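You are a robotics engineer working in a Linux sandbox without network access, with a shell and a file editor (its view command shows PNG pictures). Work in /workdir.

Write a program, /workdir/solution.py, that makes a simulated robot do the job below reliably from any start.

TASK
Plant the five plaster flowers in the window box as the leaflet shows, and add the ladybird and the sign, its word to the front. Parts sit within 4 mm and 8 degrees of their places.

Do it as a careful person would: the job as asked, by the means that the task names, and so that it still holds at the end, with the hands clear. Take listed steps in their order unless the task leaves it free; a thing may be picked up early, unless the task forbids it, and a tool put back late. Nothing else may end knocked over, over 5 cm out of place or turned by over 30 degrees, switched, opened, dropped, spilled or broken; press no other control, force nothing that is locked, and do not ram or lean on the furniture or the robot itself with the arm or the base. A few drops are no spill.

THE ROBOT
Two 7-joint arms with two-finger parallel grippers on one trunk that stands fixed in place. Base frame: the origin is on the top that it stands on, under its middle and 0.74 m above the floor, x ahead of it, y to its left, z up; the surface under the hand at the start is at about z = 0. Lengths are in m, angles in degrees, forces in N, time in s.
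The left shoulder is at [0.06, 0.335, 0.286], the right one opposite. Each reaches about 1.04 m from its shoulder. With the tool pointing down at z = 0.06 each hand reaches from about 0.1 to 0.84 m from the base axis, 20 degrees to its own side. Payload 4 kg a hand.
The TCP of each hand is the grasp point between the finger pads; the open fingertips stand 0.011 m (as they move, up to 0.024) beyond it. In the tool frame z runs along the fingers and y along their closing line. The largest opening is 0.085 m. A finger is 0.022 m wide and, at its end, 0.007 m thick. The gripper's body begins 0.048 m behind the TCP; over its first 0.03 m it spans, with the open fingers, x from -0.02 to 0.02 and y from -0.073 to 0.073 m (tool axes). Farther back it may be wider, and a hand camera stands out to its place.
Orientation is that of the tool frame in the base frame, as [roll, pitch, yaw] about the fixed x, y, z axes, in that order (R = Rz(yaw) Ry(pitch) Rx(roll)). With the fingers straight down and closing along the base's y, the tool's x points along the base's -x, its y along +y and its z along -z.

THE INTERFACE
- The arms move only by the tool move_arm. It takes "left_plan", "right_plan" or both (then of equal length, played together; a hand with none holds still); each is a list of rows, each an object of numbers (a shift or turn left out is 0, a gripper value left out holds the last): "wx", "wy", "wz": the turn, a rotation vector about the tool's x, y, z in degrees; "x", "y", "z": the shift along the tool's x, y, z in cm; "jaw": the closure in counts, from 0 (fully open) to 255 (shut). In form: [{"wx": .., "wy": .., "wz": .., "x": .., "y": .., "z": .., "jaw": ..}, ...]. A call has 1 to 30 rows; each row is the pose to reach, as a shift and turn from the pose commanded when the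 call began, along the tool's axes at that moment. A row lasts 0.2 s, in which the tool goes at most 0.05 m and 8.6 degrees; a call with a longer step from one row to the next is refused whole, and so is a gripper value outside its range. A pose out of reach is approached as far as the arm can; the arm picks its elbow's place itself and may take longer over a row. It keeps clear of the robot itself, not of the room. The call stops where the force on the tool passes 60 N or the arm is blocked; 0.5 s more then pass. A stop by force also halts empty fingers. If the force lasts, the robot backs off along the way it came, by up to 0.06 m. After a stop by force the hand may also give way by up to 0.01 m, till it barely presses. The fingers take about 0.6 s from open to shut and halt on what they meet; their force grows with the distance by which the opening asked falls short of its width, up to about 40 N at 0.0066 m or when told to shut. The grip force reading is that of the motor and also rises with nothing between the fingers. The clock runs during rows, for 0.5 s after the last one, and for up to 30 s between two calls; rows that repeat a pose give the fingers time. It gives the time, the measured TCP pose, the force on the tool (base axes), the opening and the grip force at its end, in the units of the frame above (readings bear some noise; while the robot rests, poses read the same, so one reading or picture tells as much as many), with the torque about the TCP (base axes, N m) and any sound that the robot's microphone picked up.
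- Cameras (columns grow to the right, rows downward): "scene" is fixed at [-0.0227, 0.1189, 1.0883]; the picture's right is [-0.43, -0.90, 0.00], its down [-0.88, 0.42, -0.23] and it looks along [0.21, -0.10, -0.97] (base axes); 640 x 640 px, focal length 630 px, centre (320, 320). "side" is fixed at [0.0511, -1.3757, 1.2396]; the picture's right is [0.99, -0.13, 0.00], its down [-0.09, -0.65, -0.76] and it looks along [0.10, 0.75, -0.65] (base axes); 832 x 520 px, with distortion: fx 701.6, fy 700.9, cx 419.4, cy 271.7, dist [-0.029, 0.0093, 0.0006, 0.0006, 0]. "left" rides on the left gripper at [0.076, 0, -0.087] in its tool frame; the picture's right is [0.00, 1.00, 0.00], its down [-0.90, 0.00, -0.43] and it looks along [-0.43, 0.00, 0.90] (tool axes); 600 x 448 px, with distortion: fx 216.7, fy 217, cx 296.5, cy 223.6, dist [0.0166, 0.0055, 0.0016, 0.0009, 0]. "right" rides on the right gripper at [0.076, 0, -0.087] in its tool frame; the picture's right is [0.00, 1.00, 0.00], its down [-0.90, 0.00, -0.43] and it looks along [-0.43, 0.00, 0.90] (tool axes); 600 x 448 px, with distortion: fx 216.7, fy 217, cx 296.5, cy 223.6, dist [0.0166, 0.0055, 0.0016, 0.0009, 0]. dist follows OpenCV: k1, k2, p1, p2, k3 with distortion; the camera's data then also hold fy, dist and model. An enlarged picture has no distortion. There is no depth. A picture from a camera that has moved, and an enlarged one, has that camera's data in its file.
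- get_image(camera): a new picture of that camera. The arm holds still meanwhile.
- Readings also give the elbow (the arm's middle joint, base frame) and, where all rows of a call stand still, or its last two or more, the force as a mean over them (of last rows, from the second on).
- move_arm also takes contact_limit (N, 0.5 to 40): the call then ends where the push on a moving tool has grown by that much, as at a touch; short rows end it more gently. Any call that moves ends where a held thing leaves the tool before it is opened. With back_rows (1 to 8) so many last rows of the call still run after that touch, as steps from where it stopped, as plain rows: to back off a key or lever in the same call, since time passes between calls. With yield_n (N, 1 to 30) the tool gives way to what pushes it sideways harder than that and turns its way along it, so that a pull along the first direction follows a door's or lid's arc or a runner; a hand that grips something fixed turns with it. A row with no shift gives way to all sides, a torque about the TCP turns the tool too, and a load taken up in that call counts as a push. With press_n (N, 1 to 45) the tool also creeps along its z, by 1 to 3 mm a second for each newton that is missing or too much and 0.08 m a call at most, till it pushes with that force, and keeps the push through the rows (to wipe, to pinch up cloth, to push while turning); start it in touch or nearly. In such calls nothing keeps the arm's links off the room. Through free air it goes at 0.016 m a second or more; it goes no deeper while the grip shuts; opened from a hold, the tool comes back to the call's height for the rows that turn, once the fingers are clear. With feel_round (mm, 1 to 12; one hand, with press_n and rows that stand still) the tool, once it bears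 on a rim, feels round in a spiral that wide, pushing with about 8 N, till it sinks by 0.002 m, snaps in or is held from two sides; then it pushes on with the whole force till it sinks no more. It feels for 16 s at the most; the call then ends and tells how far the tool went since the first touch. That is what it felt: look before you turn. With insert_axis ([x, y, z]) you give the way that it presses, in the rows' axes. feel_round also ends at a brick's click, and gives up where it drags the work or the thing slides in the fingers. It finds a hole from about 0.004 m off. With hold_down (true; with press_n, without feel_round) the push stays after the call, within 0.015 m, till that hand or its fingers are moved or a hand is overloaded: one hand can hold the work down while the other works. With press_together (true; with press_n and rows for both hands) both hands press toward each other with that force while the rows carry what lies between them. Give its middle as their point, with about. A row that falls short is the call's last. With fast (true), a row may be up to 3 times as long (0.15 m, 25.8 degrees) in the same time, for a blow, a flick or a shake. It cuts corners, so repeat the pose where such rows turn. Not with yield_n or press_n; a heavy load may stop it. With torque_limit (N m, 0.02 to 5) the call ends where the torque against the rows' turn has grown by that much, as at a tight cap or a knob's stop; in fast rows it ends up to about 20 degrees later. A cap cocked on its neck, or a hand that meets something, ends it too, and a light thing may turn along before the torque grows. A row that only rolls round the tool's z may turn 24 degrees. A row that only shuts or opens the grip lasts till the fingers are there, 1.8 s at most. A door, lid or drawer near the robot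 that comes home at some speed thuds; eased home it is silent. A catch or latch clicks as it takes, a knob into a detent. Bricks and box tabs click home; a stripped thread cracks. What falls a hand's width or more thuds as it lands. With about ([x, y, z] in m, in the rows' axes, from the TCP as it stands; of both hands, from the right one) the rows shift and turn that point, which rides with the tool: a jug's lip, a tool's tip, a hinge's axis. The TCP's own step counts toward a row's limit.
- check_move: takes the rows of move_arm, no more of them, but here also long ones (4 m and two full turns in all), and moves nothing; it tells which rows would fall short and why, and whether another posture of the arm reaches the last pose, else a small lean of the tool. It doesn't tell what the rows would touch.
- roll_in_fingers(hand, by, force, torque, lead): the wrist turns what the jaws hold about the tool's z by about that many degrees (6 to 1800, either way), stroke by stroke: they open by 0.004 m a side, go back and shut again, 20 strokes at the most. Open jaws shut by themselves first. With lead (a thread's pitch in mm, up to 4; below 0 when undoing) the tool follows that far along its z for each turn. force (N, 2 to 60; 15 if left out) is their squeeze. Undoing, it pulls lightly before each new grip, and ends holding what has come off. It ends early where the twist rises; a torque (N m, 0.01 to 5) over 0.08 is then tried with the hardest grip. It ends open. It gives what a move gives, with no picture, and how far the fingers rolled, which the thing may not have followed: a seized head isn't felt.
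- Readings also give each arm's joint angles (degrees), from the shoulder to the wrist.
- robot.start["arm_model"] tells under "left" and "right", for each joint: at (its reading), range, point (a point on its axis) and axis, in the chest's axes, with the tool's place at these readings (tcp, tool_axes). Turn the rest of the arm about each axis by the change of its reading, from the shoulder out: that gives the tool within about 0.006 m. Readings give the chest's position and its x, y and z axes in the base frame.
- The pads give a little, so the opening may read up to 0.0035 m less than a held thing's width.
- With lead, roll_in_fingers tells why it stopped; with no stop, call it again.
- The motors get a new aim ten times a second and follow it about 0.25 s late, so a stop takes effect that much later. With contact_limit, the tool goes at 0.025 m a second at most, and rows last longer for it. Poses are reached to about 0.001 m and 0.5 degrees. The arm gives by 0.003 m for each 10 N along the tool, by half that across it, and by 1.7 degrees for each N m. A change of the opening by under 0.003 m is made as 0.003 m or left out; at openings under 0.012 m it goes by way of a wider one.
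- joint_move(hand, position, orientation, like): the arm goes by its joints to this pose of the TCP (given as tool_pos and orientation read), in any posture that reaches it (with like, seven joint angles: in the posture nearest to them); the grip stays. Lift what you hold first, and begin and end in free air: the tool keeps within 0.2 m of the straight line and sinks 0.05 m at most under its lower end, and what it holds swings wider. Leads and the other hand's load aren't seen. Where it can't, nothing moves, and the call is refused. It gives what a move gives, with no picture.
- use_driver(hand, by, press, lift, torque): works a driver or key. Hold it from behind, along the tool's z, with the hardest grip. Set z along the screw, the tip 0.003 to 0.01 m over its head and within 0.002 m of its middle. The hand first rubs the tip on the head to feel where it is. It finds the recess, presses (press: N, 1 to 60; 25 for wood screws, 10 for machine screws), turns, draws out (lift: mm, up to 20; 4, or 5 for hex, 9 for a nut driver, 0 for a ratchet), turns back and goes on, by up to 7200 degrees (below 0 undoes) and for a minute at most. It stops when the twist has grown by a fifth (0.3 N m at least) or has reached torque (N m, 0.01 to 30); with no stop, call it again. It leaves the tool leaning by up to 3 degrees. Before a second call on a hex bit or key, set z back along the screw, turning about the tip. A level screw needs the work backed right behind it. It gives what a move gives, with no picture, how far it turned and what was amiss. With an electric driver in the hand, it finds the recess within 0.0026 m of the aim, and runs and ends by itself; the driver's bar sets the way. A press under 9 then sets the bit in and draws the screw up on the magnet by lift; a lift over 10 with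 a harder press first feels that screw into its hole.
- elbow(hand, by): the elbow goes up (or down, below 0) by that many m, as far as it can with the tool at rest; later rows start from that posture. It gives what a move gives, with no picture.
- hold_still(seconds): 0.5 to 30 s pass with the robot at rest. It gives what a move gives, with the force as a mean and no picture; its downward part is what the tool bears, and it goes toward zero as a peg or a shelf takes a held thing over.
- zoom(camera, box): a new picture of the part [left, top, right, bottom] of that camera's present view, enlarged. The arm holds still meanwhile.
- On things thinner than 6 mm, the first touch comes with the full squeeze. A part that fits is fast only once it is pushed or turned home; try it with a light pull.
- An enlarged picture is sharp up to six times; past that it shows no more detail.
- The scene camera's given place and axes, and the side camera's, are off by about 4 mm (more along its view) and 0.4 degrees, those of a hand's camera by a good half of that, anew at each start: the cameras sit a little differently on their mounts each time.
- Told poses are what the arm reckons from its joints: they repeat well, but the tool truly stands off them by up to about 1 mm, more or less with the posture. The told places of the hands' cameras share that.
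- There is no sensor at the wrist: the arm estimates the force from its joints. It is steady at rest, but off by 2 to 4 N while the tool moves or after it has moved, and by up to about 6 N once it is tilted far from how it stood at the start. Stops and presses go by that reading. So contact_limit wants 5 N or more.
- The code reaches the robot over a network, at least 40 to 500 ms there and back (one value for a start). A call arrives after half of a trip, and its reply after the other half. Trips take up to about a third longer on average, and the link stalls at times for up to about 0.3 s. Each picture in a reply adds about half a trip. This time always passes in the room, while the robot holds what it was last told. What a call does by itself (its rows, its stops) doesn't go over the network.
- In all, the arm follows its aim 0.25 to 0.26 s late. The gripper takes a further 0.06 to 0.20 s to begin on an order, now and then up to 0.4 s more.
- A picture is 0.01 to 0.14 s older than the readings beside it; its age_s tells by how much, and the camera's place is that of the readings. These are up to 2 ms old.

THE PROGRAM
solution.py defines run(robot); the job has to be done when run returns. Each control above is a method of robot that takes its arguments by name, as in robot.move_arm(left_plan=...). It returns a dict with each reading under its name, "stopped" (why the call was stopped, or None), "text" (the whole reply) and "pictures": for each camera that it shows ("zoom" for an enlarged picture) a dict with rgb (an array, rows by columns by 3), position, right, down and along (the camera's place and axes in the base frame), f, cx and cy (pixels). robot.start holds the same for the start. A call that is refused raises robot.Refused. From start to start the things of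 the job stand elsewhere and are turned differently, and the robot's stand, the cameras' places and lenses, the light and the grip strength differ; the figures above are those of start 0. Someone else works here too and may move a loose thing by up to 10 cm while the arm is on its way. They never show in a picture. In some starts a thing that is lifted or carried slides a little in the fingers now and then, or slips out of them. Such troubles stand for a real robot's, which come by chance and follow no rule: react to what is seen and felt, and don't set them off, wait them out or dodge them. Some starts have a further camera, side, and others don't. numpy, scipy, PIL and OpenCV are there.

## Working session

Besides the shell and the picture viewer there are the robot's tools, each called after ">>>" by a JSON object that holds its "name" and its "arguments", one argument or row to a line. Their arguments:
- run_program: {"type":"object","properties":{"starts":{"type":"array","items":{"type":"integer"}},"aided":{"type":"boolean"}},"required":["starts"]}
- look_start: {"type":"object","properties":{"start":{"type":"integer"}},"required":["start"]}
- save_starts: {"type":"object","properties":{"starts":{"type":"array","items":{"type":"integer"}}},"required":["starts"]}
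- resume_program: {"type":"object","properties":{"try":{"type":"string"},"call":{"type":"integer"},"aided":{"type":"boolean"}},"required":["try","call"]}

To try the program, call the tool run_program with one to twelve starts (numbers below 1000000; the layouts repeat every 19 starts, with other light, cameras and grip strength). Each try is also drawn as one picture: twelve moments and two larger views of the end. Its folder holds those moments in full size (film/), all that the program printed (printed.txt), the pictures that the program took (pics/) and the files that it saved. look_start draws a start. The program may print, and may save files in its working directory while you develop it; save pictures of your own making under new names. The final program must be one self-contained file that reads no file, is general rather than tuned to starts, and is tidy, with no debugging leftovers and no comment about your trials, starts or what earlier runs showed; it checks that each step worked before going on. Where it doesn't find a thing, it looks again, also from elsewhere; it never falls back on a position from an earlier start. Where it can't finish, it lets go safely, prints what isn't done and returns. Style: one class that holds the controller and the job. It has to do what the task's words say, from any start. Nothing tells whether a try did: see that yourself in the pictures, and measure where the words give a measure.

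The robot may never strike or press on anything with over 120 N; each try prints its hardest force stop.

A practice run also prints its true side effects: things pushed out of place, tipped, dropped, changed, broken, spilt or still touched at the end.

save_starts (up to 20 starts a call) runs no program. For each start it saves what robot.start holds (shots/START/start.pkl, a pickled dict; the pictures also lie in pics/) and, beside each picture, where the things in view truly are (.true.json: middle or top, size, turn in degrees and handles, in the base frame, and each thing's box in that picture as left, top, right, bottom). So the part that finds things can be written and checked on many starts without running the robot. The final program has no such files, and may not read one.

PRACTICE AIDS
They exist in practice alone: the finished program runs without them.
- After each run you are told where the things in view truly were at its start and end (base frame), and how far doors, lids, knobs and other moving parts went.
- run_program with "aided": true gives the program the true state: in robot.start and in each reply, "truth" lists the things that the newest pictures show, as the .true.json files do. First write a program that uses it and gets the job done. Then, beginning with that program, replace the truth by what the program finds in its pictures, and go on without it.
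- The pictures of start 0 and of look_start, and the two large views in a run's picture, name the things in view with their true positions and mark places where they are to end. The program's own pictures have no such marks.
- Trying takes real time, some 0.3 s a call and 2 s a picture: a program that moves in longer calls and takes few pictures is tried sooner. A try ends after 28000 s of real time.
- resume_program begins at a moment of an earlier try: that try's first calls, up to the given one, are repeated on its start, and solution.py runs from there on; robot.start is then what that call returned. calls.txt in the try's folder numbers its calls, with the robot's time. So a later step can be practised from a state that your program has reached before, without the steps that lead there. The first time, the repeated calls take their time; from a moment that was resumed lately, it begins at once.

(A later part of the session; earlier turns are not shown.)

```bash
cd /workdir && sed -n 421,820p src/e_job.py
```

```text
                    for view in views:
                        view.pose = view.told @ self.mounts[hand]
                    return views
            self.find(self.planter)
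        raise RuntimeError(f'the {hand} camera does not make out the planter')

    def missing(self, kind=None):
        return [part for part in self.parts if part.pose is None and kind in (None, part.kind)]

    def note_seat(self, part, thing, pose):
        """Remember a seat in the planter or the rack as one to look at if the part goes missing."""
        part.seats[thing.name] = thing, inv(thing.pose) @ pose

    def lose(self, part, fallen=False):
        """Count a part as missing."""
        if part.on:
            self.note_seat(part, part.on, part.pose)
        part.pose, part.on, part.fallen = None, None, part.fallen or fallen

    def back_in_seat(self, part, camera):
        """Look for a missing part in the seats where it has been, unless another has taken them."""
        for thing, seat in part.seats.values():
            seat = thing.pose @ seat
            taken = any(each.kind is part.kind and close(seat, each.pose, 0.012, 360) for each in self.riders(thing))
            if not taken and in_sight(self.views[camera], part.kind.shown, seat) > 0.95:
                part.on, part.pose = thing, seat
                if self.measure(part, camera) and close(seat, part.pose, 0.012, 360):
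                    return
                part.on = part.pose = None

    def floors(self, view, point):
        """The heights at which a thing seen in the direction of a point may lie: on planter, rack or table."""
        heights, outside = [], np.inf
        for thing in (self.planter, self.rack):
            corner = thing.shape.skin.max(0)
            on_top = on_level(view, project(view, point), corner[2] + 0.01)
            beyond = (abs(carry(inv(thing.pose), on_top)) - corner)[:2].max()
            heights, outside = heights + [corner[2]] * int(beyond < 0.02), min(outside, beyond)
        return heights + [0] * int(outside > -0.02)

    def identify(self, parts, camera, point):
        """Take a closer look at a spot, and note the first of these missing parts that fits what lies there."""
        size = max(np.ptp(part.kind.shape.skin, axis=0).max() for part in parts)
        view = self.look(camera, point + max(0.045, 0.7 * size) * CORNERS * [1, 1, 0.3])
        for part in parts:
            kind = part.kind
            if part.fallen:
                pose, cover, share = recognise_fallen(view, kind, point, self.floors(view, point))
            else:
                pose, cover, share = recognise(view, kind.shape, [kind.colour], frame(*point[:2]), turns(kind), 0.015)
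            if cover > (0.5 if kind is SIGN else 0.72) and share > 0.65 and in_sight(view, kind.shape, pose) > 0.8:
                part.pose = pose
                self.others = self.others[part.fallen | (norm(self.others[:, :2] - pose[:2, 3], axis=1) > 0.045)]
                return

    def accounted_for(self, view, point, colour, fallen):
        """Whether a patch at a point belongs to a known part, or to something that stood there before a part fell."""
        if fallen and (norm(self.others[:, :2] - point[:2], axis=1) < 0.006).any():
            return True
        return any(cdist([project(view, point)], project(view, carry(part.pose, part.kind.shape.skin))).min()
                   < (0.006 if part.on and fallen else 0.018) * view.focal / norm(point - view.pose[:3, 3])
                   for part in self.parts if part.pose is not None and part.kind.colour == colour)

    def colours(self, part):
        """The colours by which a part may show."""
        return [part.kind.colour, part.kind.belly] if part.fallen else [part.kind.colour]

    def scan(self, camera, kind):
        """Look for the missing parts in their seats, and at every patch of their colour that isn't a known thing."""
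        view = self.look(camera)
        for part in self.missing(kind):
            self.back_in_seat(part, camera)
        fallen = any(part.fallen for part in self.missing(kind))
        for colour in dict.fromkeys(colour for part in self.missing(kind) for colour in self.colours(part)):
            grounds = ['table', 'wood', 'soil'] if fallen and colour != 'black' else ['table']
            found = patches(view, colour, 0.012, 2e-4, 35e-4, grounds)
            for middle, ground in sorted(found, key=lambda patch: -patch[1]):
                wanted = {part.kind.name: part for part in self.missing() if colour in self.colours(part)}.values()
                if wanted and ground > 0.2 and not self.accounted_for(view, middle, colour, fallen):
                    self.identify(wanted, camera, middle)

    def search(self, kind=None):
        """Look for the missing parts, or those of one kind, from ever more places, till they are found."""
        for camera in self.tour():
            self.scan(camera, kind)
            if not self.missing(kind):
                return

    def survey(self):
        """Calibrate the cameras, find all the things of the job, and map what else stands about."""
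        for thing in (self.planter, self.rack):
            if not self.spot(thing, self.views.values()):
                self.find(thing)
        views = self.calibrate('left') + self.calibrate('right')
        self.park('right')
        for camera in self.fixed:
            view = self.look(camera)
            seen, _, share = recognise(view, PLANTER, ['soil', 'ring'], self.planter.pose, [0], 0.02)
            if share > 0.5:
                self.mounts[camera] = inv(view.told) @ self.planter.pose @ inv(seen) @ view.told
                view.pose = view.told @ self.mounts[camera]
            views.insert(0, view)
        self.spot(self.rack, views)
        self.map_others(views)
        self.search()
        self.map_others(views + [self.views[hand] for hand in HANDS])

    def map_others(self, views):
        """Map what stands on the table besides the things of the job, the post and the bases of the arms."""
        known = [carry(part.pose, part.kind.shape.skin) for part in self.parts if part.pose is not None]
        known += [carry(thing.pose, thing.shape.skin * [share, share, 1])
                  for thing in (self.planter, self.rack) for share in np.linspace(0, 1, 9)]
        known += [POST.skin * share for share in (0.4, 1, 1.4)]
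        known += [np.c_[circle(radius, *model.point[0, :2]), np.zeros(24)]
                  for model in self.models.values() for radius in (0.01, 0.035, 0.06)]
        self.others = other_things(views, np.vstack(known))

    def measure(self, part, camera):
        """Measure a part in an enlarged picture, and tell whether it is there."""
        kind, before = part.kind, part.pose
        half = np.ptp(kind.shape.skin, axis=0) / 2 + [0.02, 0.02, 0]
        view = self.look(camera, carry(before, kind.shape.middle + half * CORNERS))
        if part.fallen and not part.on:
            middle = carry(before, kind.shape.middle)
            pose, _, share = recognise_fallen(view, kind, middle, self.floors(view, middle), before)
        else:
            pose, _, share = recognise(view, kind.shown, [kind.colour], before, turns(kind), 0.008 if part.on else 0.02)
        if kind.fold == ROUND and not lying(pose):
            pose, share = fit(view, kind.shown, ['green'], pose, [0.001, 0.001, 0, 0.015, 0.015, 0], 2 * MM)
        if share < (0.4 if kind is SIGN else 0.55):
            return False
        if kind is SIGN and faces_away(view, pose):
            part.pose = pose @ frame(yaw=180)
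        else:
            part.pose = nearest(alike(kind, pose), before)
        return True

    def measure_load(self, view):
        """Measure how the held part sits in the fingers."""
        pose, share = in_fingers(view, self.held.kind, view.tool @ inv(self.grip.pose))
        if share < 0.3:
            raise RuntimeError('it cannot be made out in the fingers')
        self.grip = make_grip(self.held.kind, inv(pose) @ view.tool, self.state[self.hand + '_width'])

    def measure_stem(self, view, step):
        """Measure the stem of a step that is done, with its leaves if it has them, and tell whether it is there."""
        stem, leaves = step.part, [done.part for done in self.steps if done.host is step and done.part]
        blades = [piece for leaf in leaves for piece in moved(LEAF.shape, inv(stem.pose) @ leaf.pose)]
        shape, spread = solid(*stem.kind.shown.pieces, *blades), [0.002, 0.002, 0, 0.012, 0.012, 0.04 * len(leaves)]
        starts = stem.pose, overlap(view, shape, ['green'], stem.pose, 0.006)[1]
        fits = [fit(view, shape, ['green'], start, spread, 3 * MM) for start in starts]
        pose, share = max(fits, key=lambda found: found[1])
        if share < (0.3 if close(stem.pose, pose, 0.002, 2) else 0.5):
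            return False
        for leaf in leaves:
            leaf.pose = pose @ inv(stem.pose) @ leaf.pose
        stem.pose = pose @ frame(yaw=heading(self.planter.pose) - heading(pose))
        return True

    def measure_place(self, view, step):
        """Where a step's part has to go, from a picture of that place; None if the place isn't there."""
        if step.host:
            return self.goal(step) if self.measure_stem(view, step.host) else None
        shape, colours = self.assembly(self.planter)[0], ['soil', 'ring']
        pose = overlap(view, shape, colours, self.planter.pose, 0.008)[1]
        spread = [0.003, 0.003, 0.0007, 0.002, 0.002, 0.02]
        pose, share = fit(view, shape, colours, pose, spread, 4 * MM, pose @ step.place)
        if share < 0.4:
            return None
        self.shift(self.planter, frame(*pose[:2, 3], 0, heading(pose)))
        if step.kind is LADYBIRD:
            peg, share = fit(view, PEG, ['white'], pose @ step.place, [0.002, 0.002, 0, 0, 0, 0], 3 * MM)
            return peg if share > 0.4 else None
        return pose @ step.place

    # ------------------------------------------------------------ the job

    def fetch(self, route):
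        """Pick up the part that a route leads to."""
        part, hand, before, on = route.part, route.hand, route.part.pose, route.part.on
        self.approach(route)
        self.hand = hand
        if not self.measure(part, hand):
            if not (on and self.has_moved(on)):
                self.lose(part)
            raise RuntimeError('it is not where it was')
        if not close(before, part.pose, 0.008, 10):
            raise RuntimeError('it lies otherwise than was thought')
        route = make_route(hand, route.grip, part.pose @ inv(before) @ route.place, route.depth, route.host)
        self.jaws(hand, route.grip.width + SPARE)
        way_down = line(self.aims[hand], route.entry, 0.03) + line(route.entry, route.low, 0.004)
        stopped = self.play(hand, way_down, contact_limit=10)
        holds = not stopped and self.squeeze(hand, route.grip.width)
        width = self.state[hand + '_width']
        if not holds or abs(width - route.grip.width) > (0.008 if lying(part.pose) else 0.0045):
            self.blunders.append(route.low)
            self.jaws(hand, route.grip.width + SPARE)
            self.withdraw(route)
            raise RuntimeError('the fingers did not get hold of it')
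        off = gap(route.low, self.tools[hand]) * [1, 0, 1, 0, 1, 0]
        if on:
            self.note_seat(part, on, part.pose)
        self.held, self.grip = part, make_grip(part.kind, route.grip.pose @ nudge(off), width)
        part.on, part.fallen = None, lying(part.pose)
        self.withdraw(route)
        if not part.fallen and self.state[hand + '_width'] < width - 1.2 * MM:
            self.lower(route)
            self.let_go(route, on)
            raise RuntimeError('it has slid to the tips of the fingers')

    def height(self, route):
        """How far the tool has yet to go to the end of a route."""
        return (self.tools[route.hand][:3, 3] - route.low[:3, 3]) @ route.way

    def lower(self, route):
        """Feel the held part down a route, and tell whether it got to the end."""
        hand, early, doubt = route.hand, early_release(route), min(0.007, 0.42 * route.depth)
        if self.play(hand, line(self.aims[hand], route.entry, 0.03), contact_limit=8):
            return False
        self.settle(hand, route.entry, inv(route.grip.pose)[:3, 3])
        for _ in range(3):
            heights, end = [self.height(route)], early or -0.012
            while heights[-1] > end or len(heights) < 2:
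                free = heights[-1] - early - 0.008 if heights[-1] < route.depth - 0.004 else 0
                heights.append(max(heights[-1] - np.clip(free, 0.0015, 0.012), end))
            poses = [frame(*route.way * (height - heights[0])) @ self.aims[hand] for height in heights[1:]]
            self.play(hand, poses, contact_limit=7)
            if not early + 0.0015 < self.height(route) < route.depth - doubt:
                break
        return -0.007 < self.height(route) - early < doubt

    def learn_length(self, route):
        """The held part has touched the mouth of its seat: correct its distance along the camera's line of sight."""
        farther = self.height(route) - (route.depth - 0.001)
        if 0.002 < abs(farther) < 0.012:
            way = inv(self.grip.pose)[:3, 3] - (self.lenses[self.hand] @ self.mounts[self.hand])[:3, 3]
            way *= farther / (way @ self.grip.pose[2, :3] * -1)
            self.grip = make_grip(self.held.kind, self.grip.pose @ frame(*-way), self.grip.width)

    def let_go(self, route, on):
        """Leave the held part at the end of a route: on the planter, the rack or, with None, the table."""
        part, self.held = self.held, None
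        part.pose, part.on = route.place, on
        if part.fallen and not on:
            self.lose(part)
        self.jaws(route.hand, self.grip.width + SPARE)
        self.withdraw(route)

    def plant(self, step):
        """Put the held part in its place, and check it there."""
        part, hand, host = self.held, self.hand, step.host and step.host.part
        ends = self.routes(hand, [self.grip], alike(part.kind, self.goal(step)), step.depth, host=host)
        cost, route = self.cheapest((0, [end]) for end in ends)
        if cost > part.detour + 1 or part.fallen and part.kind.fold < ROUND:
            return self.put_aside()
        self.note_seat(part, self.planter, route.place)
        self.approach(route)
        load = carry(self.tools[hand] @ inv(self.grip.pose), part.kind.shape.skin)
        seat = carry(self.goal(step), [0.04, 0.04, step.depth] * CORNERS.clip([-1, -1, 0]))
        view = self.look(hand, np.vstack([load + corner for corner in 0.008 * CORNERS] + [seat]))
        self.measure_load(view)
        goal = self.measure_place(view, step)
        if goal is None:
            if self.has_moved(self.planter):
                raise RuntimeError('the planter has been moved')
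            goal = self.goal(step)
            self.approach(route)
        aside = route.low[:3, :2] @ HINTS[step.misses % len(HINTS)] * MM
        place = frame(*aside[:2]) @ nearest(alike(part.kind, goal), route.place)
        planned, route = route, make_route(hand, self.grip, place, step.depth, host)
        if not close(planned.low, route.low, 0.012, 8):
            raise RuntimeError('it has to come in otherwise than was thought')
        if not (self.lower(route) and self.planter_stands(hand)):
            step.misses += 1
            self.learn_length(route)
            self.withdraw(route)
            raise RuntimeError('it did not go in')
        self.let_go(route, self.planter)
        part.pose = goal
        if not self.measure(part, hand):
            self.lose(part, fallen=True)
            raise RuntimeError('it did not stay in its place')
        if not self.seated(step):
            raise RuntimeError('it does not sit right')

    def seated(self, step):
        """Tick off a step if a part has been seen in its place."""
        goal = self.goal(step)
        for part in self.spares(step):
            if close(goal, nearest(alike(step.kind, part.pose), goal), 0.003, 9 if step.kind.fold == ROUND else 6.5):
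                step.part = part
        return step.part is not None

    def free_places(self):
        """Poses on free spots of the table that both hands reach well."""
        spots = GRID[::5, ::5, 0].reshape(-1, 3)
        spots = spots[(norm(spots[:, :2] - [0.3, 0], axis=1) < 0.3) & (spots[:, 0] > 0.12)]
        around = self.surroundings(self.hand)
        room = cKDTree(np.vstack([around.known, around.others])[:, :2]).query(spots[:, :2])[0]
        for thing in (self.planter, self.rack):
            room[(abs(carry(inv(thing.pose), spots)) < thing.shape.skin.max(0)).all(1)] = 0
        liking = np.minimum(room, 0.085) - 0.1 * norm(spots[:, :2] - [0.3, 0], axis=1)
        return [frame(*spots[k], yaw) for k in np.argsort(-liking)[:14] if room[k] > 0.04 for yaw in range(0, 360, 30)]

    def put_aside(self):
        """Set the held part down: in its bay of the rack if it goes in, else on the table, easy to take again."""
        part, spots = self.held, self.free_places()
        part.detour *= 1 if part.fallen else 5
        seats = [([spot @ pose for spot in spots], 0.005, None) for pose in set_down(part.kind, self.grip)]
        if part.bay is not None and not part.fallen:
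            seats[:0] = [(alike(part.kind, frame(*hint) @ self.rack.pose @ part.bay), 0.035 - part.bay[2, 3], self.rack)
                         for hint in MM * np.array(HINTS[1:])]
        for places, depth, on in seats:
            ends = self.routes(self.hand, [self.grip], places, depth)
            best = sorted(grips(part.kind, places[0]), key=lambda grip: grip.cost)[:2] if lying(places[0]) else []
            picks = self.routes(self.hand, best, places, depth)
            plans = [(0, [end, pick]) for pick in picks for end in ends if end.place is pick.place]
            route = self.cheapest(plans + [(10, [end]) for end in ends])[1]
            if route:
                self.approach(route)
                if self.lower(route) or not on:
                    return self.let_go(route, on)
                self.withdraw(route)
        raise RuntimeError('there is nowhere to put it down')

    def make_room(self, part):
        """Put aside the nearest of the loose parts that hem this one in. Tells whether there was one."""
        loose = [(norm((each.pose - part.pose)[:2, 3]), each) for each in self.parts
                 if each.pose is not None and not each.on and each is not part]
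        for distance, each in sorted(loose, key=lambda found: found[0]):
            picks = (pick for hand in HANDS for pick in self.picks(hand, grips(each.kind, each.pose), each))
            route = distance < 0.11 and self.cheapest((0, [pick]) for pick in picks)[1]
            if route:
                self.fetch(route)
                self.put_aside()
                return True
        return False

    def take_on(self, step):
        """Do the next thing towards a step. Of parts that are alike, those that have fallen are used first."""
        if self.held:
            return self.plant(step) if self.held.kind is step.kind else self.put_aside()
        if self.missing(step.kind):
            self.search(step.kind)
        if self.seated(step):
            return None
        spares = self.spares(step)
        for parts in [[part] for part in spares if part.fallen] + [[part for part in spares if not part.fallen]]:
            route = parts and self.choose(step, parts)
            if route:
                self.fetch(route)
                return self.plant(step)
        if spares and self.make_room(spares[0]):
            return None
        step.hope -= 4
        for part in spares[:1] or self.missing(step.kind):
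            self.lose(part, fallen=not spares)
        raise RuntimeError('it is out of reach' if spares else 'it is nowhere to be seen')

    def attempt(self, name, action, *arguments):
        """Do something, print what went wrong if anything did, and tell whether it worked."""
        try:
            action(*arguments)
        except Exception as trouble:
            print(f'{name}: {trouble}')
            return False
        return True

    def carry_out(self, step):
        """Try a step till it is done, or till there is no hope left for it."""
        step.hope = 10
        while step.hope > 0 and not step.part:
            step.hope -= 1
            self.attempt(step.kind.name, self.take_on, step)

    def clear_away(self):
        """Let go of what is still held, and take both hands out of the way."""
        if self.held:
            self.put_aside()
        for hand in (self.hand, other(self.hand)):
            self.park(hand)

    def run(self):
        if any(self.attempt('looking round', self.survey) for _ in range(2)):
            for step in 2 * self.steps:
                if not step.part and all(before.part for before in step.needs):
                    self.carry_out(step)
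        any(self.attempt('clearing away', self.clear_away) for _ in range(3))
        undone = [step.kind.name for step in self.steps if not step.part]
        print('Not in place: ' + ', '.join(undone) if undone else 'The window box is planted.')


def run(robot):
    WindowBox(robot).run()
```

```bash
cd /workdir && W=160 ./lg.sh 034_start19 | grep -n "no free way" | head -20; cat lg.sh; cat src/z_dev.py; cat off.py
```

```text
47: 284 511.9 ** yellow daisy: the left arm has no free way
48: 284 511.9 ** yellow daisy: the left arm has no free way
49: 284 511.9 ** yellow daisy: the left arm has no free way
50: 284 511.9 ** yellow daisy: the left arm has no free way
51: 284 511.9 ** yellow daisy: the left arm has no free way
52: 284 511.9 ** yellow daisy: the left arm has no free way
53: 284 511.9 ** yellow daisy: the left arm has no free way
54: 284 511.9 ** yellow daisy: the left arm has no free way
55: 284 511.9 ** yellow daisy: the left arm has no free way
57: 284 511.9 ** purple bud: the left arm has no free way
58: 284 511.9 ** purple bud: the left arm has no free way
59: 284 511.9 ** purple bud: the left arm has no free way
60: 284 511.9 ** purple bud: the left arm has no free way
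61: 284 511.9 ** purple bud: the left arm has no free way
93: 432 839.9 ** yellow daisy: the left arm has no free way
94: 432 839.9 ** yellow daisy: the left arm has no free way
95: 432 839.9 ** yellow daisy: the left arm has no free way
96: 432 839.9 ** yellow daisy: the left arm has no free way
97: 432 839.9 ** yellow daisy: the left arm has no free way
#!/bin/bash
# usage: lg.sh run [pattern]
f=$(ls -d /workdir/runs/$1*)/log.txt
if [ -z "$2" ]; then grep -E "=====|LOWER|\*\*|done|REFUSED|ROUND|Error|cpu" $f | sed 's/ q \[[^]]*\]//; s/  */ /g' | cut -c1-${W:-200}
else grep -E "$2" $f | sed 's/ q \[[^]]*\]//; s/  */ /g' | cut -c1-${W:-200}; fi
import os, pickle, time, builtins, traceback
np.set_printoptions(precision=2, suppress=True, linewidth=200)
cv2.setNumThreads(1)
_log = open('log.txt', 'w', buffering=1)
_now = dict(n=0, t=0, view=None, box=None)
def log(*a): builtins.print(f"{_now['n']:4d} {_now['t']:6.1f}", *a, file=_log)
def print(*a):
    log('**', *a); builtins.print(f"{_now['n']} {_now['t']:.0f}s", *a)
def _mm(g): return '(' + ' '.join(f'{v:.1f}' for v in g[:3] * 1e3) + ' | ' + ' '.join(f'{v:.1f}' for v in g[3:] / DEG) + ')'
def _pose(p): return 'None' if p is None else f'[{p[0,3]*1e3:.1f} {p[1,3]*1e3:.1f} {p[2,3]*1e3:.1f} y{heading(p):.1f} lean{np.degrees(np.arccos(np.clip(abs(p[2,2]),0,1))):.1f}]'
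def _pack(reply):
    r = dict(reply); r['pictures'] = {k: {**p, 'rgb': cv2.imencode('.png', np.ascontiguousarray(p['rgb']), [cv2.IMWRITE_PNG_COMPRESSION, 1])[1]} for k, p in (reply.get('pictures') or {}).items()}
    return r
class _Rec:
    def __init__(s, robot):
        s.r, s.start, s.Refused = robot, robot.start, robot.Refused
        s.f = None
        if s.f: pickle.dump(('start', {}, _pack(robot.start)), s.f)
    def __getattr__(s, name):
        def call(**k):
            try: r = getattr(s.r, name)(**k)
            except s.Refused as e:
                log('REFUSED', name, e)
                if s.f: pickle.dump((name, k, str(e)), s.f)
                raise
            if s.f: pickle.dump((name, k, _pack(r)), s.f); s.f.flush()
            _now['n'] += 1; _now['t'] = r.get('time', _now['t'])
            h = k.get('hand') or ('left' if 'left_plan' in k else 'right' if 'right_plan' in k else None)
            if h:
                extra = [l.replace('the force on the tool changed by as much as was asked; the commanded pose now lies on the row\'s line, as far along as the tool got', 'TOUCH') for l in r['text'].split('\n') if l and not l.startswith(('left', 'right', 'chest', 'time'))]
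                what = 'jm' if name == 'joint_move' else 'jaw' if 'jaw' in k[h + '_plan'][0] else 'feel' if 'contact_limit' in k else 'ROUND' if 'feel_round' in k else 'mv'
                log('   ', what, h[0], np.array(r[h + '_tool_pos']) * 1e3, r[h + '_orientation'], 'q', np.int32(np.round(r[h + '_joint angles'])), 'F', r[h + '_wrist_force'], f"w {r[h + '_width']*1e3:.1f}", r[h + '_grasp_force'], *extra)
            return r
        return call
_fits = []
_fit = fit
def fit(view, shape, colours, pose, spread, reach, about=None):
    out = _fit(view, shape, colours, pose, spread, reach, about); _fits.append((view, shape, colours, *out)); return out
def _show(tag):
    os.makedirs('ov', exist_ok=True)
    for view in {id(f[0]): f[0] for f in _fits}.values():
        im = view.rgb[..., ::-1].copy(); best = {}
        for f in _fits:
            if f[0] is view and f[4] >= best.get(id(f[1]), (0,) * 5)[4] - .03: best[id(f[1])] = f
        for k, (_, shape, colours, pose, share) in enumerate(best.values()):
            for col in colours:
                for p in border(view, shape, inv(view.pose) @ pose, col)[0][::2]:
                    cv2.circle(im, tuple(np.int32(p * 16)), 12, (255, 0, 255) if col not in ('pink', 'purple', 'red') else (0, 255, 255), -1, cv2.LINE_AA, 4)
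            cv2.putText(im, f'{colours[0]} {share:.2f}', (4, 34 + 16 * k), 0, .5, (0, 255, 255), 1)
        cv2.putText(im, f"{_now['n']} {tag}", (4, 16), 0, .5, (0, 255, 255), 1)
        cv2.imwrite(f"ov/{_now['n']:04d}_{tag}.jpg", im)
def _wrap(name, after, show=None):
    f = getattr(WindowBox, name)
    def g(self, *a, **k):
        if show and name != 'measure_place': _fits.clear()
        pre = SimpleNamespace(grip=self.grip, planter=self.planter.pose, poses={id(p): p.pose for p in self.parts}, fits=len(_fits))
        try: out = f(self, *a, **k)
        except RuntimeError:
            if show: _show(show + '_fail')
            raise
        after(self, out, pre, *a, **k)
        if show and name != 'measure_load': _show(show)
        return out
    setattr(WindowBox, name, g)
def _sh(pre): return [round(float(f[4]), 2) for f in _fits[pre.fits:]][-8:]
_lt = lettering
def lettering(view, pose):
    o = _lt(view, pose); log('letters', f'{o[0]:.3f}', o[1]); return o
_wrap('measure', lambda s, o, pre, part, hand: log('measure', part.kind.name, o, _pose(part.pose), _mm(gap(pre.poses[id(part)], part.pose)), _sh(pre)), 'measure')
_wrap('measure_load', lambda s, o, pre, view: log('load', _mm(gap(inv(pre.grip.pose), inv(s.grip.pose))), 'tool axes', _mm(gap(pre.grip.pose, s.grip.pose)), _sh(pre)), 'hover')
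_ml = WindowBox.measure_load
def _measure_load(self, view):
    kind, tool = self.held.kind, self.tools[self.hand]
    log('loose', kind.name)
    pickle.dump(dict(kind=kind.name, told=view.told, pose=view.pose, focal=view.focal, centre=view.centre, tool=tool, grip=self.grip.pose, gains=self.gains[self.hand]), open(f"hover{_now['n']}.pkl", 'wb'))
    return _ml(self, view)
WindowBox.measure_load = _measure_load
_wrap('measure_place', lambda s, o, pre, view, step: log('place', _pose(o), 'planter', _pose(s.planter.pose), 'rel', None if o is None else _mm(gap(pre.planter @ step.place, o)), _sh(pre)), 'hover')
_wrap('planter_stands', lambda s, o, pre, hand: log('stands', o, _sh(pre)), 'stands')
_wrap('lower', lambda s, o, pre, route: log('LOWER', o, 'off', _mm(gap(route.place, s.tools[route.hand] @ inv(route.grip.pose))), 'early', early_release(route)))
_wrap('spot', lambda s, o, pre, thing, views: log('spot', thing.name, o, _pose(thing.pose)))
_wrap('calibrate', lambda s, o, pre, hand: log('calibrated', hand, len(o), _mm(gap(np.eye(4), s.mounts[hand])), _pose(s.planter.pose)))
_wrap('scan', lambda s, o, pre, camera, kind: log('scan', camera, [p.kind.name + _pose(p.pose) for p in s.parts if p.pose is not None and pre.poses[id(p)] is None], 'missing', [p.kind.name for p in s.missing()]), 'scan')
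_wrap('cheapest', lambda s, o, pre, plans: log('plan', f'{o[0]:.2f}', o[1] and (o[1].hand, _pose(o[1].low), f'w {o[1].grip.width*1e3:.0f} tight {o[1].crowding:.2f}')))
_co = WindowBox.carry_out
def _carry_out(self, step):
    log('=====', step.kind.name, f'x {step.place[0,3]*1e3:.0f} cpu {time.process_time():.0f}'); _co(self, step)
    if step.part: log('done', step.kind.name, _mm(gap(self.planter.pose @ step.place, step.part.pose)))
WindowBox.carry_out = _carry_out
def _attempt(self, name, action, *arguments):
    def act():
        try: action(*arguments)
        except (RuntimeError, self.robot.Refused): raise
        except Exception:
            print('BUG', traceback.format_exc()); raise
    return _at(self, name, act)
_at = WindowBox.attempt
WindowBox.attempt = _attempt
def run(robot):
    box = _now['box'] = WindowBox(_Rec(robot)); log('walls', box.walls)
    try: box.run()
    except Exception:
        log(traceback.format_exc()); raise
    log(f'cpu {time.process_time():.0f}')
import pickle,numpy as np,cv2,os
exec(open('src/a_base.py').read()); exec(open('src/b_shapes.py').read()); exec(open('src/c_vision.py').read()); exec(open('src/d_arm.py').read())
np.set_printoptions(precision=3,suppress=True,linewidth=170)
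from grid import grid
def load(run): return pickle.load(open(f'runs/{run}/log.pkl','rb'))
def start(i): return pickle.load(open(f'shots/{i}/start.pkl','rb'))
def gains(i,h): return white_balance(start(i)['pictures'][h]['rgb'])
def toolpose(st,h): return frame(*st[h+'_tool_pos'],*st[h+'_orientation'][::-1])
def overlay(view,items,scale=1):
    im=view.rgb[...,::-1].copy()
    im=cv2.resize(im,None,fx=scale,fy=scale,interpolation=cv2.INTER_CUBIC)
    for shape,T,col in items:
        sp,n,_=border(view,shape,inv(view.pose)@T,col)
        for p in (sp+.5)*scale-.5: cv2.circle(im,tuple(np.int32(p*16)),12,(255,0,255) if col not in('pink','purple','red') else (0,255,255),-1,cv2.LINE_AA,4)
    return im
def ortho(view,T,size,res):
    X,Y=np.meshgrid(np.arange(-size[0]/2,size[0]/2,res)+res/2,-(np.arange(-size[1]/2,size[1]/2,res)+res/2))
    return sample(view.rgb,project(view,carry(T,np.stack([X,Y,0*X],-1))))[...,::-1].copy()
def ticks(im,size,res,step):
    for a in np.arange(-int(size[0]/2/step),int(size[0]/2/step)+1)*step:
        x=int(round((a+size[0]/2)/res-.5)); im[:,x:x+1]=im[:,x:x+1]//2+np.uint8([127,127,0]); cv2.putText(im,f'{a*1e3:.0f}',(x+2,12),0,0.35,(255,255,0))
    for a in np.arange(-int(size[1]/2/step),int(size[1]/2/step)+1)*step:
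        y=int(round((size[1]/2-a)/res-.5)); im[y:y+1]=im[y:y+1]//2+np.uint8([127,127,0]); cv2.putText(im,f'{a*1e3:.0f}',(2,y-2),0,0.35,(255,255,0))
    return im
import json
from PIL import Image
def pic(run,name):
    d=json.load(open(f'runs/{run}/pics/{name}.json')); d['rgb']=np.array(Image.open(f'runs/{run}/pics/{name}.png').convert('RGB')); return d

_mv=make_view
def make_view(picture,g,a,b=None): return _mv(picture,g,told_frame(picture),a) if b is None else _mv(picture,g,a,b)
```

```bash
cd /workdir && W=190 ./lg.sh 034_start19 "." | grep -n "" | sed -n '/yellow daisy/,$p' | grep -B40 -m1 "no free way" | cut -c1-200; echo ......; grep -n "no free way" runs/034_start19/log.txt | head -3
```

```text
319: 255 456.6 mv r [329.6 64.7 195.8] [179.8, 0.1, 130.1] F [0.3, 2.2, -1.6] w 35.1 0.0
320: 256 456.6 measure leaf pair True [330.1 65.7 68.5 y-50.2 lean0.2] (-0.4 0.3 0.0 | 0.0 0.4 -0.5) [1.0, 1.0, 1.0, 0.29]
321: 256 456.6 done leaf pair (-0.6 0.8 0.2 | 0.0 0.2 -0.5)
322: 256 456.6 ===== yellow daisy x -120 cpu 48
323: 256 456.6 plan 0.48 ('right', '[477.2 -197.4 29.8 y146.6 lean0.0]', 'w 38 tight 0.38')
324: 257 458.5 mv r [329.3 64.4 208. ] [179.8, 0.1, 130.1] F [0.3, 3.1, -0.8] w 35.1 0.1
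325: 258 462.1 jm r [ 477.3 -197.8 214.4] [-180.0, 0.2, 146.6] F [0.9, 2.8, 0.7] w 35.1 0.0
326: 259 464.2 mv r [ 476.5 -197.4 99.8] [-179.9, 0.2, 146.6] F [0.2, 2.3, 0.0] w 35.1 0.1
327: 260 464.2 measure yellow daisy True [476.8 -195.9 0.0 y26.6 lean0.0] (0.3 1.5 0.0 | 0.0 0.0 -0.0) [1.0, 1.0, 1.0, 1.0]
328: 261 465.7 jaw r [ 476.7 -197.4 100.1] [-180.0, 0.2, 146.6] F [0.1, 2.3, 0.1] w 51.9 0.1
329: 262 469.6 feel r [ 476.4 -196.2 29.9] [-179.9, 0.2, 146.6] F [-0.6, 0.8, 0.8] w 51.9 0.1
330: 263 470.8 jaw r [ 476.5 -196.2 30.1] [-180.0, 0.2, 146.6] F [-0.6, 1.0, 0.9] w 38.2 21.9
331: 264 471.9 mv r [ 476.7 -196.1 40.1] [-180.0, 0.2, 146.6] F [-0.6, 1.1, -0.2] w 38.2 23.1
332: 265 473.1 mv r [ 477. -195.4 99.9] [-180.0, 0.2, 146.6] F [0.7, 1.7, -1.3] w 38.2 22.2
333: 265 473.1 plan 0.10 ('right', '[330.0 65.5 123.3 y95.3 lean0.4]', 'w 38 tight 0.00')
334: 266 474.9 mv r [ 476.8 -196.1 215.1] [-180.0, 0.2, 146.6] F [-0.2, 2.0, -0.4] w 38.2 22.1
335: 267 479.2 jm r [379.8 14.9 215.7] [-179.9, 0.0, 106.9] F [0.6, 0.5, -0.2] w 38.2 22.1
336: 267 479.2 DROP yellow daisy [379.7 14.9 185.6 y106.9 lean0.2]
337: 268 480.5 jaw r [380.1 14.7 215.7] [-179.9, 0.3, 106.9] F [0.1, 2.1, -0.8] w 45.6 0.0 heard: thud
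338: 269 481.5 jaw r [380.1 14.7 215.7] [-179.9, 0.3, 106.9] F [0.0, 2.1, -0.7] w 33.5 0.0
339: 270 482.6 jaw r [380.1 14.7 215.7] [-179.9, 0.3, 106.9] F [0.1, 2.1, -0.7] w 28.5 0.1
340: 271 483.6 jaw r [380.1 14.7 215.6] [-179.9, 0.3, 106.9] F [0.0, 2.1, -0.6] w 23.8 0.0
341: 272 484.9 jaw r [380.1 14.7 215.6] [-179.9, 0.3, 106.9] F [0.1, 2.1, -0.7] w 52.3 0.1
342: 272 484.9 ** yellow daisy: it has left the fingers
343: 274 484.9 measure yellow daisy False [330.1 65.3 93.2 y95.4 lean0.2] (0.0 0.0 0.0 | 0.0 -0.0 0.0) [0.0, 0.0, 0.0, 0.0]
344: 275 484.9 loose? yellow daisy [501.7 96.7 21.7 y-161.1 lean0.0] tilt 180 cover 0.89 share 0.98 cpu 1.9
345: 275 484.9 scan right ['yellow daisy[501.7 96.7 21.7 y-161.1 lean0.0]'] missing ['short stem']
346: 275 484.9 plan 48.56 ('left', '[500.9 99.1 26.1 y-71.1 lean15.0]', 'w 42 tight 7.98')
347: 276 494.4 jm r [ 255.6 -529.7 360.1] [-179.9, 0.1, 0.1] F [0.6, 1.1, -0.6] w 52.3 0.1
348: 277 498.8 jm l [495.6 113.5 219.9] [179.8, -14.8, -71.2] F [-0.1, -1.2, 1.3] w 35.1 0.1
349: 278 501.0 mv l [495.6 113.9 94.2] [179.8, -14.8, -71.1] F [-0.5, -0.1, 0.2] w 35.1 0.0
350: 279 501.0 loose? yellow daisy [500.1 97.4 21.7 y-161.0 lean0.0] tilt 180 cover 0.92 share 1.00 cpu 2.1
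351: 279 501.0 measure yellow daisy True [500.1 97.4 21.7 y-161.0 lean0.0] (1.3 1.1 0.0 | -0.0 -0.0 -0.1) []
352: 280 504.6 jaw l [495.6 113.9 94.5] [179.8, -14.8, -71.1] F [-0.5, -0.1, 0.2] w 56.2 0.1
353: 281 508.5 feel l [499.2 99.7 26.2] [179.8, -14.8, -71.1] F [0.9, -1.2, 1.4] w 56.2 0.1
354: 282 509.6 jaw l [499.4 99.7 26.4] [179.8, -14.8, -71.1] F [1.0, -1.0, 1.4] w 42.1 21.8
355: 283 510.6 mv l [499. 99.8 36.1] [179.8, -14.8, -71.1] F [1.3, -0.8, 0.4] w 42.1 22.7
356: 284 511.9 mv l [494.6 114.6 94.7] [180.0, -15.0, -71.1] F [0.0, -1.3, 0.9] w 42.1 22.1
357: 284 511.9 plan inf None
358: 284 511.9 plan 3.76 ('left', '[106.2 160.0 28.5 y180.0 lean55.0]', 'w 42 tight 2.64')
359: 284 511.9 ** yellow daisy: the left arm has no free way
......
359: 284  511.9 ** yellow daisy: the left arm has no free way
362: 284  511.9 ** yellow daisy: the left arm has no free way
365: 284  511.9 ** yellow daisy: the left arm has no free way
```

```bash
cd /workdir && sed -n 357,440p runs/034_start19/log.txt | sed 's/  */ /g' | cut -c1-210
```

```text
 284 511.9 plan inf None
 284 511.9 plan 3.76 ('left', '[106.2 160.0 28.5 y180.0 lean55.0]', 'w 42 tight 2.64')
 284 511.9 ** yellow daisy: the left arm has no free way
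 284 511.9 plan inf None
 284 511.9 plan 3.96 ('left', '[106.2 120.0 28.5 y180.0 lean55.0]', 'w 42 tight 2.64')
 284 511.9 ** yellow daisy: the left arm has no free way
 284 511.9 plan inf None
 284 511.9 plan 5.76 ('left', '[106.2 160.0 28.5 y180.0 lean55.0]', 'w 42 tight 2.64')
 284 511.9 ** yellow daisy: the left arm has no free way
 284 511.9 plan inf None
 284 511.9 plan 5.85 ('left', '[146.2 120.0 28.5 y180.0 lean55.0]', 'w 42 tight 2.64')
 284 511.9 ** yellow daisy: the left arm has no free way
 284 511.9 plan inf None
 284 511.9 plan 5.96 ('left', '[106.2 120.0 28.5 y180.0 lean55.0]', 'w 42 tight 2.64')
 284 511.9 ** yellow daisy: the left arm has no free way
 284 511.9 plan inf None
 284 511.9 plan 7.76 ('left', '[106.2 160.0 28.5 y180.0 lean55.0]', 'w 42 tight 2.64')
 284 511.9 ** yellow daisy: the left arm has no free way
 284 511.9 plan inf None
 284 511.9 plan 7.85 ('left', '[146.2 120.0 28.5 y180.0 lean55.0]', 'w 42 tight 2.64')
 284 511.9 ** yellow daisy: the left arm has no free way
 284 511.9 plan inf None
 284 511.9 plan 7.96 ('left', '[106.2 120.0 28.5 y180.0 lean55.0]', 'w 42 tight 2.64')
 284 511.9 ** yellow daisy: the left arm has no free way
 284 511.9 plan inf None
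 284 511.9 plan 9.76 ('left', '[106.2 160.0 28.5 y180.0 lean55.0]', 'w 42 tight 2.64')
 284 511.9 ** yellow daisy: the left arm has no free way
 284 511.9 ===== purple bud x -60 cpu 106
 284 511.9 plan 9.85 ('left', '[146.2 120.0 28.5 y180.0 lean55.0]', 'w 42 tight 2.64')
 284 511.9 ** purple bud: the left arm has no free way
 284 511.9 plan 9.96 ('left', '[106.2 120.0 28.5 y180.0 lean55.0]', 'w 42 tight 2.64')
 284 511.9 ** purple bud: the left arm has no free way
 284 511.9 plan 11.76 ('left', '[106.2 160.0 28.5 y180.0 lean55.0]', 'w 42 tight 2.64')
 284 511.9 ** purple bud: the left arm has no free way
 284 511.9 plan 11.85 ('left', '[146.2 120.0 28.5 y180.0 lean55.0]', 'w 42 tight 2.64')
 284 511.9 ** purple bud: the left arm has no free way
 284 511.9 plan 11.96 ('left', '[106.2 120.0 28.5 y180.0 lean55.0]', 'w 42 tight 2.64')
 284 511.9 ** purple bud: the left arm has no free way
 284 511.9 plan 12.70 ('left', '[200.0 226.2 28.5 y-90.0 lean55.0]', 'w 42 tight 2.64')
 285 543.8 mv l [494.1 114.3 220.6] [-179.9, -15.0, -71.1] q [ 17 22 -2 98 -14 52 60] F [0.1, 0.3, 1.1] w 42.1 22.4
 286 547.9 jm l [200. 176.9 219.8] [-180.0, 55.0, -90.2] q [ 69 33 -3 107 16 94 11] F [-1.0, 1.0, -1.2] w 42.1 21.8
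 287 550.4 mv l [199.7 177.6 72.5] [-179.9, 54.9, -90.1] q [ 70 51 -2 110 17 73 5] F [-1.4, 0.7, -2.3] w 42.1 21.5
 288 553.6 feel l [199.7 226. 38.7] [-179.9, 55.0, -90.1] q [ 69 55 0 118 20 62 3] F [-1.2, 0.1, -1.7] w 42.1 22.4
 289 556.3 feel l [199.7 226.2 27.9] [180.0, 54.9, -90.1] q [ 69 56 0 118 20 60 3] F [-1.3, 0.0, -1.3] w 42.1 22.0 stopped in row 10 (left hand): TOUCH
 289 556.3 LOWER True off (0.3 -0.6 0.2 | 0.1 -0.1 0.0) early 0.0
 290 557.4 jaw l [199.7 226.3 27.9] [180.0, 55.0, -90.1] q [ 69 56 0 118 20 60 3] F [-1.2, 0.0, -1.0] w 56.2 0.0
 291 558.4 mv l [199.6 226.1 38.4] [-180.0, 54.9, -90.1] q [ 69 55 0 118 20 62 3] F [-1.4, 0.3, -1.3] w 56.2 0.0
 292 559.7 mv l [200.3 176.9 73.6] [180.0, 54.9, -90.2] q [ 70 51 -1 110 17 73 5] F [-1.7, 1.5, -0.8] w 56.2 0.0
 292 559.7 plan 1.13 ('right', '[544.1 -327.8 28.9 y-137.6 lean15.0]', 'w 42 tight 0.00')
 293 562.7 mv l [200.4 177.6 219.7] [180.0, 54.9, -90.1] q [ 69 33 -3 107 16 93 11] F [-2.8, 1.5, -1.8] w 56.2 0.2
 294 566.3 jm l [337.4 292. 360.6] [180.0, 0.1, 0.0] q [ 7 -4 0 101 0 84 -8] F [0.2, 0.4, 0.1] w 56.2 0.0
 295 575.5 jm r [ 532.4 -337.8 220.9] [-179.9, 15.0, -137.7] q [ -8 20 1 100 -15 51 -120] F [-0.6, -0.2, 0.6] w 52.3 0.1
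 296 577.8 mv r [ 532.2 -338.4 96.9] [-179.9, 15.0, -137.7] q [ -11 32 -4 110 -20 30 -113] F [-1.4, 1.2, -0.7] w 52.3 0.1
 297 577.8 measure purple bud True [544.8 -321.4 -0.0 y12.0 lean0.0] (0.3 2.1 0.0 | 0.0 0.0 -0.4) [1.0, 0.99, 1.0, 0.46]
 298 579.8 jaw r [ 532.3 -338.3 97.2] [-179.9, 15.0, -137.7] q [ -11 32 -4 110 -20 30 -113] F [-1.4, 1.2, -0.7] w 55.8 0.1
 299 583.7 feel r [ 544. -325.7 29.1] [180.0, 14.9, -138.1] q [ -10 41 -5 110 -22 20 -111] F [-0.5, 1.7, 0.3] w 55.8 0.0
 300 584.9 jaw r [ 544.1 -325.7 29.2] [180.0, 14.9, -138.1] q [ -10 41 -5 110 -22 20 -111] F [-0.5, 1.6, 0.2] w 36.3 0.0
 301 586.0 jaw r [ 544.1 -325.7 29.2] [180.0, 14.9, -138.1] q [ -10 41 -5 110 -22 20 -111] F [-0.6, 1.7, 0.3] w 31.2 0.1
 302 587.2 jaw r [ 544.1 -325.7 29.1] [180.0, 14.9, -138.1] q [ -10 41 -5 110 -22 20 -111] F [-0.5, 1.7, 0.3] w 55.8 0.0
 303 588.3 mv r [ 543.7 -325.5 38.9] [180.0, 14.9, -138.1] q [ -10 40 -5 110 -22 22 -111] F [0.0, 0.1, -0.5] w 55.4 0.1
 304 589.7 mv r [ 532.2 -336.2 96.8] [-179.9, 14.9, -138.1] q [ -11 32 -4 110 -19 30 -114] F [0.0, 1.3, 0.5] w 55.4 0.0
 304 589.7 ** purple bud: the fingers did not get hold of it
 304 589.7 plan 0.83 ('right', '[543.6 -324.8 29.3 y-108.0 lean15.0]', 'w 39 tight 0.00')
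 305 592.4 mv r [ 532.1 -336.5 207.4] [-179.9, 14.9, -138.1] q [ -8 21 0 102 -16 48 -120] F [0.4, 0.4, -1.3] w 55.4 0.1
 306 594.8 jm r [ 538.8 -339.7 221.1] [180.0, 15.0, -107.9] q [-10 26 0 92 -17 62 -89] F [-1.6, 0.2, 0.4] w 55.4 0.1
 307 597.1 mv r [ 538.9 -339.3 96.5] [179.9, 15.0, -108.0] q [-11 36 -1 101 -21 43 -82] F [-0.2, 1.4, 0.6] w 55.4 0.0
 308 597.1 measure purple bud False [544.8 -321.4 -0.0 y12.0 lean0.0] (-0.0 -0.0 0.0 | 0.0 0.0 -0.0) [0.0, 0.0, 0.0, 0.0]
 308 597.1 ** purple bud: it is not where it was
 310 597.1 scan right ['purple bud[506.9 -395.1 0.0 y15.1 lean0.0]'] missing ['short stem', 'yellow daisy']
 310 597.1 plan 0.25 ('right', '[508.8 -396.9 29.4 y45.1 lean0.0]', 'w 42 tight 0.00')
 311 601.1 mv r [ 538.9 -339.5 207.4] [180.0, 14.9, -108.0] q [-10 27 2 93 -18 60 -88] F [-1.6, 1.4, -0.2] w 55.4 0.0
 312 609.1 jm r [ 508.4 -396.9 213.9] [-180.0, -0.3, 44.7] q [-9 24 0 93 0 62 54] F [0.7, 1.2, -0.6] w 55.4 0.0
 313 611.2 mv r [ 508.5 -397.1 99.2] [-179.8, 0.1, 45.3] q [ -9 34 -1 102 0 44 54] F [0.0, 0.2, 1.3] w 55.4 0.2
 314 611.2 measure purple bud True [507.9 -395.4 0.0 y15.4 lean0.0] (0.9 -0.6 0.0 | 0.0 0.0 0.3) [0.98, 0.98, 0.98, 0.44]
 315 612.7 jaw r [ 508.6 -397.2 99.5] [-179.8, 0.1, 45.2] q [ -9 34 -1 102 0 44 54] F [0.0, 0.1, 1.3] w 55.4 0.0
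 316 616.6 feel r [ 509.4 -397.2 29.3] [-179.8, 0.1, 45.3] q [ -9 42 -1 104 1 34 53] F [-0.7, 0.4, 0.6] w 55.4 0.1
 317 617.9 jaw r [ 509.4 -397.2 29.5] [-179.8, 0.1, 45.3] q [ -9 42 -1 104 1 34 53] F [-0.6, 0.4, 0.6] w 41.7 22.2
 318 618.9 mv r [ 509.7 -397.1 39.5] [-179.8, 0.1, 45.3] q [ -9 41 -1 104 1 36 53] F [0.2, 0.0, -1.1] w 41.7 22.5
 319 620.2 mv r [ 510.2 -397.1 99.8] [-179.8, 0.1, 45.2] q [-10 34 -1 101 1 45 53] F [-0.4, 0.6, -0.5] w 41.7 22.2
 319 620.2 plan 0.18 ('right', '[333.2 4.3 148.7 y-54.6 lean0.2]', 'w 42 tight 0.00')
 320 622.0 mv r [ 509.6 -396.8 214.2] [-179.8, 0.1, 45.2] q [-10 25 -2 92 1 63 53] F [-0.2, -0.4, -0.3] w 41.7 22.1
 321 630.8 jm r [332.8 4.6 225.4] [180.0, -0.3, -54.4] q [ 52 21 2 96 0 63 -105] F [1.3, -0.3, -0.3] w 41.7 22.6
 322 631.8 mv r [332.9 4.5 225.2] [180.0, -0.3, -54.5] q [ 52 21 2 96 0 63 -105] F [1.3, -0.3, -0.5] w 41.7 22.4
 323 631.8 loose purple bud
```

```bash
cd /workdir && cat x2.py | head -80; ls runs/034_start26/loose* | head -40; cat sub.py
```

```text
# practice harness: let some parts go on their way, and leave the rest to the program
_h = dict(rng=None, todo={}, n=0)
def _drop(self):
    hand = self.hand; w = self.state[hand + '_width']
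    log('DROP', self.held.kind.name, _pose(self.tools[hand] @ inv(self.grip.pose)))
    self.jaws(hand, w + .007); self.jaws(hand, max(w - BITE, .003))
    self.arrived(hand, self.aims[hand])
_sw = WindowBox.swing
def _swing(self, hand, goal, posture, splits=2):
    if self.held and hand == self.hand and id(self.held) in _h['todo']:
        share = _h['todo'].pop(id(self.held))
        if share > .1:
            mid = self.angles(hand) + share * (posture - self.angles(hand))
            _sw(self, hand, chain(self.models[hand], mid[None])[0][0], mid)
        if self.held.kind.fold == 24 or self.held.kind is SIGN or self.held.kind is LEAF:
            try: self.move(hand, self.aims[hand] @ frame(pitch=-12 - 18 * (self.held.kind is LEAF)))
            except RuntimeError: pass
        _drop(self)
    return _sw(self, hand, goal, posture, splits)
WindowBox.swing = _swing
_rl = recognise_fallen
def recognise_fallen(view, kind, point, floors, before=None):
    t0 = time.process_time(); o = _rl(view, kind, point, floors, before)
    if _now['n'] > 700: raise KeyboardInterrupt
    if o[1] + o[2] < .9: log('  loose-', kind.name)
    else:
        log('  loose?', kind.name, _pose(o[0]), f'tilt {np.degrees(np.arccos(np.clip(o[0][2,2],-1,1))):.0f} cover {o[1]:.2f} share {o[2]:.2f} cpu {time.process_time()-t0:.1f}')
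        _h['n'] += 1
        pickle.dump(dict(view={k: v for k, v in vars(view).items() if k not in ('sure',)}, kind=kind.name, point=point, before=before, floors=floors, out=o), open(f"loose{_now['n']:04d}_{_h['n']}.pkl", 'wb'))
        _fits[:] = [(view, kind.shape, [kind.colour], o[0], o[2])]; _show(f"loose{_h['n']}"); _fits.clear()
    return o
def run(robot):
    box = _now['box'] = WindowBox(_Rec(robot))
    rng = np.random.default_rng(int(abs(robot.start['left_tool_pos'][0]) * 1e5))
    P = box.parts
    chosen = [P[rng.integers(4, 7)], P[rng.integers(4)], P[rng.integers(12, 17)], P[rng.integers(7, 12)]]
    _h['todo'] = {id(p): (0 if rng.random() < .3 else rng.uniform(.1, .9)) for p in chosen}
    try: box.run()
    except BaseException:
        log(traceback.format_exc()); print('harness: call cap')
    log(f'cpu {time.process_time():.0f}')
runs/034_start26/loose0050_1.pkl
runs/034_start26/loose0054_2.pkl
runs/034_start26/loose0064_3.pkl
runs/034_start26/loose0070_4.pkl
runs/034_start26/loose0076_5.pkl
runs/034_start26/loose0102_6.pkl
runs/034_start26/loose0106_7.pkl
runs/034_start26/loose0111_8.pkl
runs/034_start26/loose0117_9.pkl
runs/034_start26/loose0125_10.pkl
runs/034_start26/loose0192_11.pkl
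runs/034_start26/loose0193_12.pkl
runs/034_start26/loose0200_13.pkl
runs/034_start26/loose0201_14.pkl
runs/034_start26/loose0208_15.pkl
runs/034_start26/loose0214_16.pkl
runs/034_start26/loose0241_17.pkl
runs/034_start26/loose0242_18.pkl
runs/034_start26/loose0245_19.pkl
runs/034_start26/loose0249_20.pkl
runs/034_start26/loose0254_21.pkl
runs/034_start26/loose0265_22.pkl
runs/034_start26/loose0268_23.pkl
runs/034_start26/loose0297_24.pkl
runs/034_start26/loose0299_25.pkl
runs/034_start26/loose0329_26.pkl
runs/034_start26/loose0330_27.pkl
runs/034_start26/loose0337_28.pkl
runs/034_start26/loose0338_29.pkl
runs/034_start26/loose0382_30.pkl
runs/034_start26/loose0385_31.pkl
runs/034_start26/loose0400_32.pkl
runs/034_start26/loose0404_33.pkl
runs/034_start26/loose0615_34.pkl
runs/034_start26/loose0620_35.pkl
runs/034_start26/loose0698_36.pkl
def sub(p,pairs):
    s=open(p).read()
    for a,b in pairs:
        assert s.count(a)==1,(p,a,s.count(a))
        s=s.replace(a,b)
    open(p,'w').write(s)
def between(p,a,b):
    s=open(p).read(); i=s.index(a); return s[i:s.index(b,i)]
```

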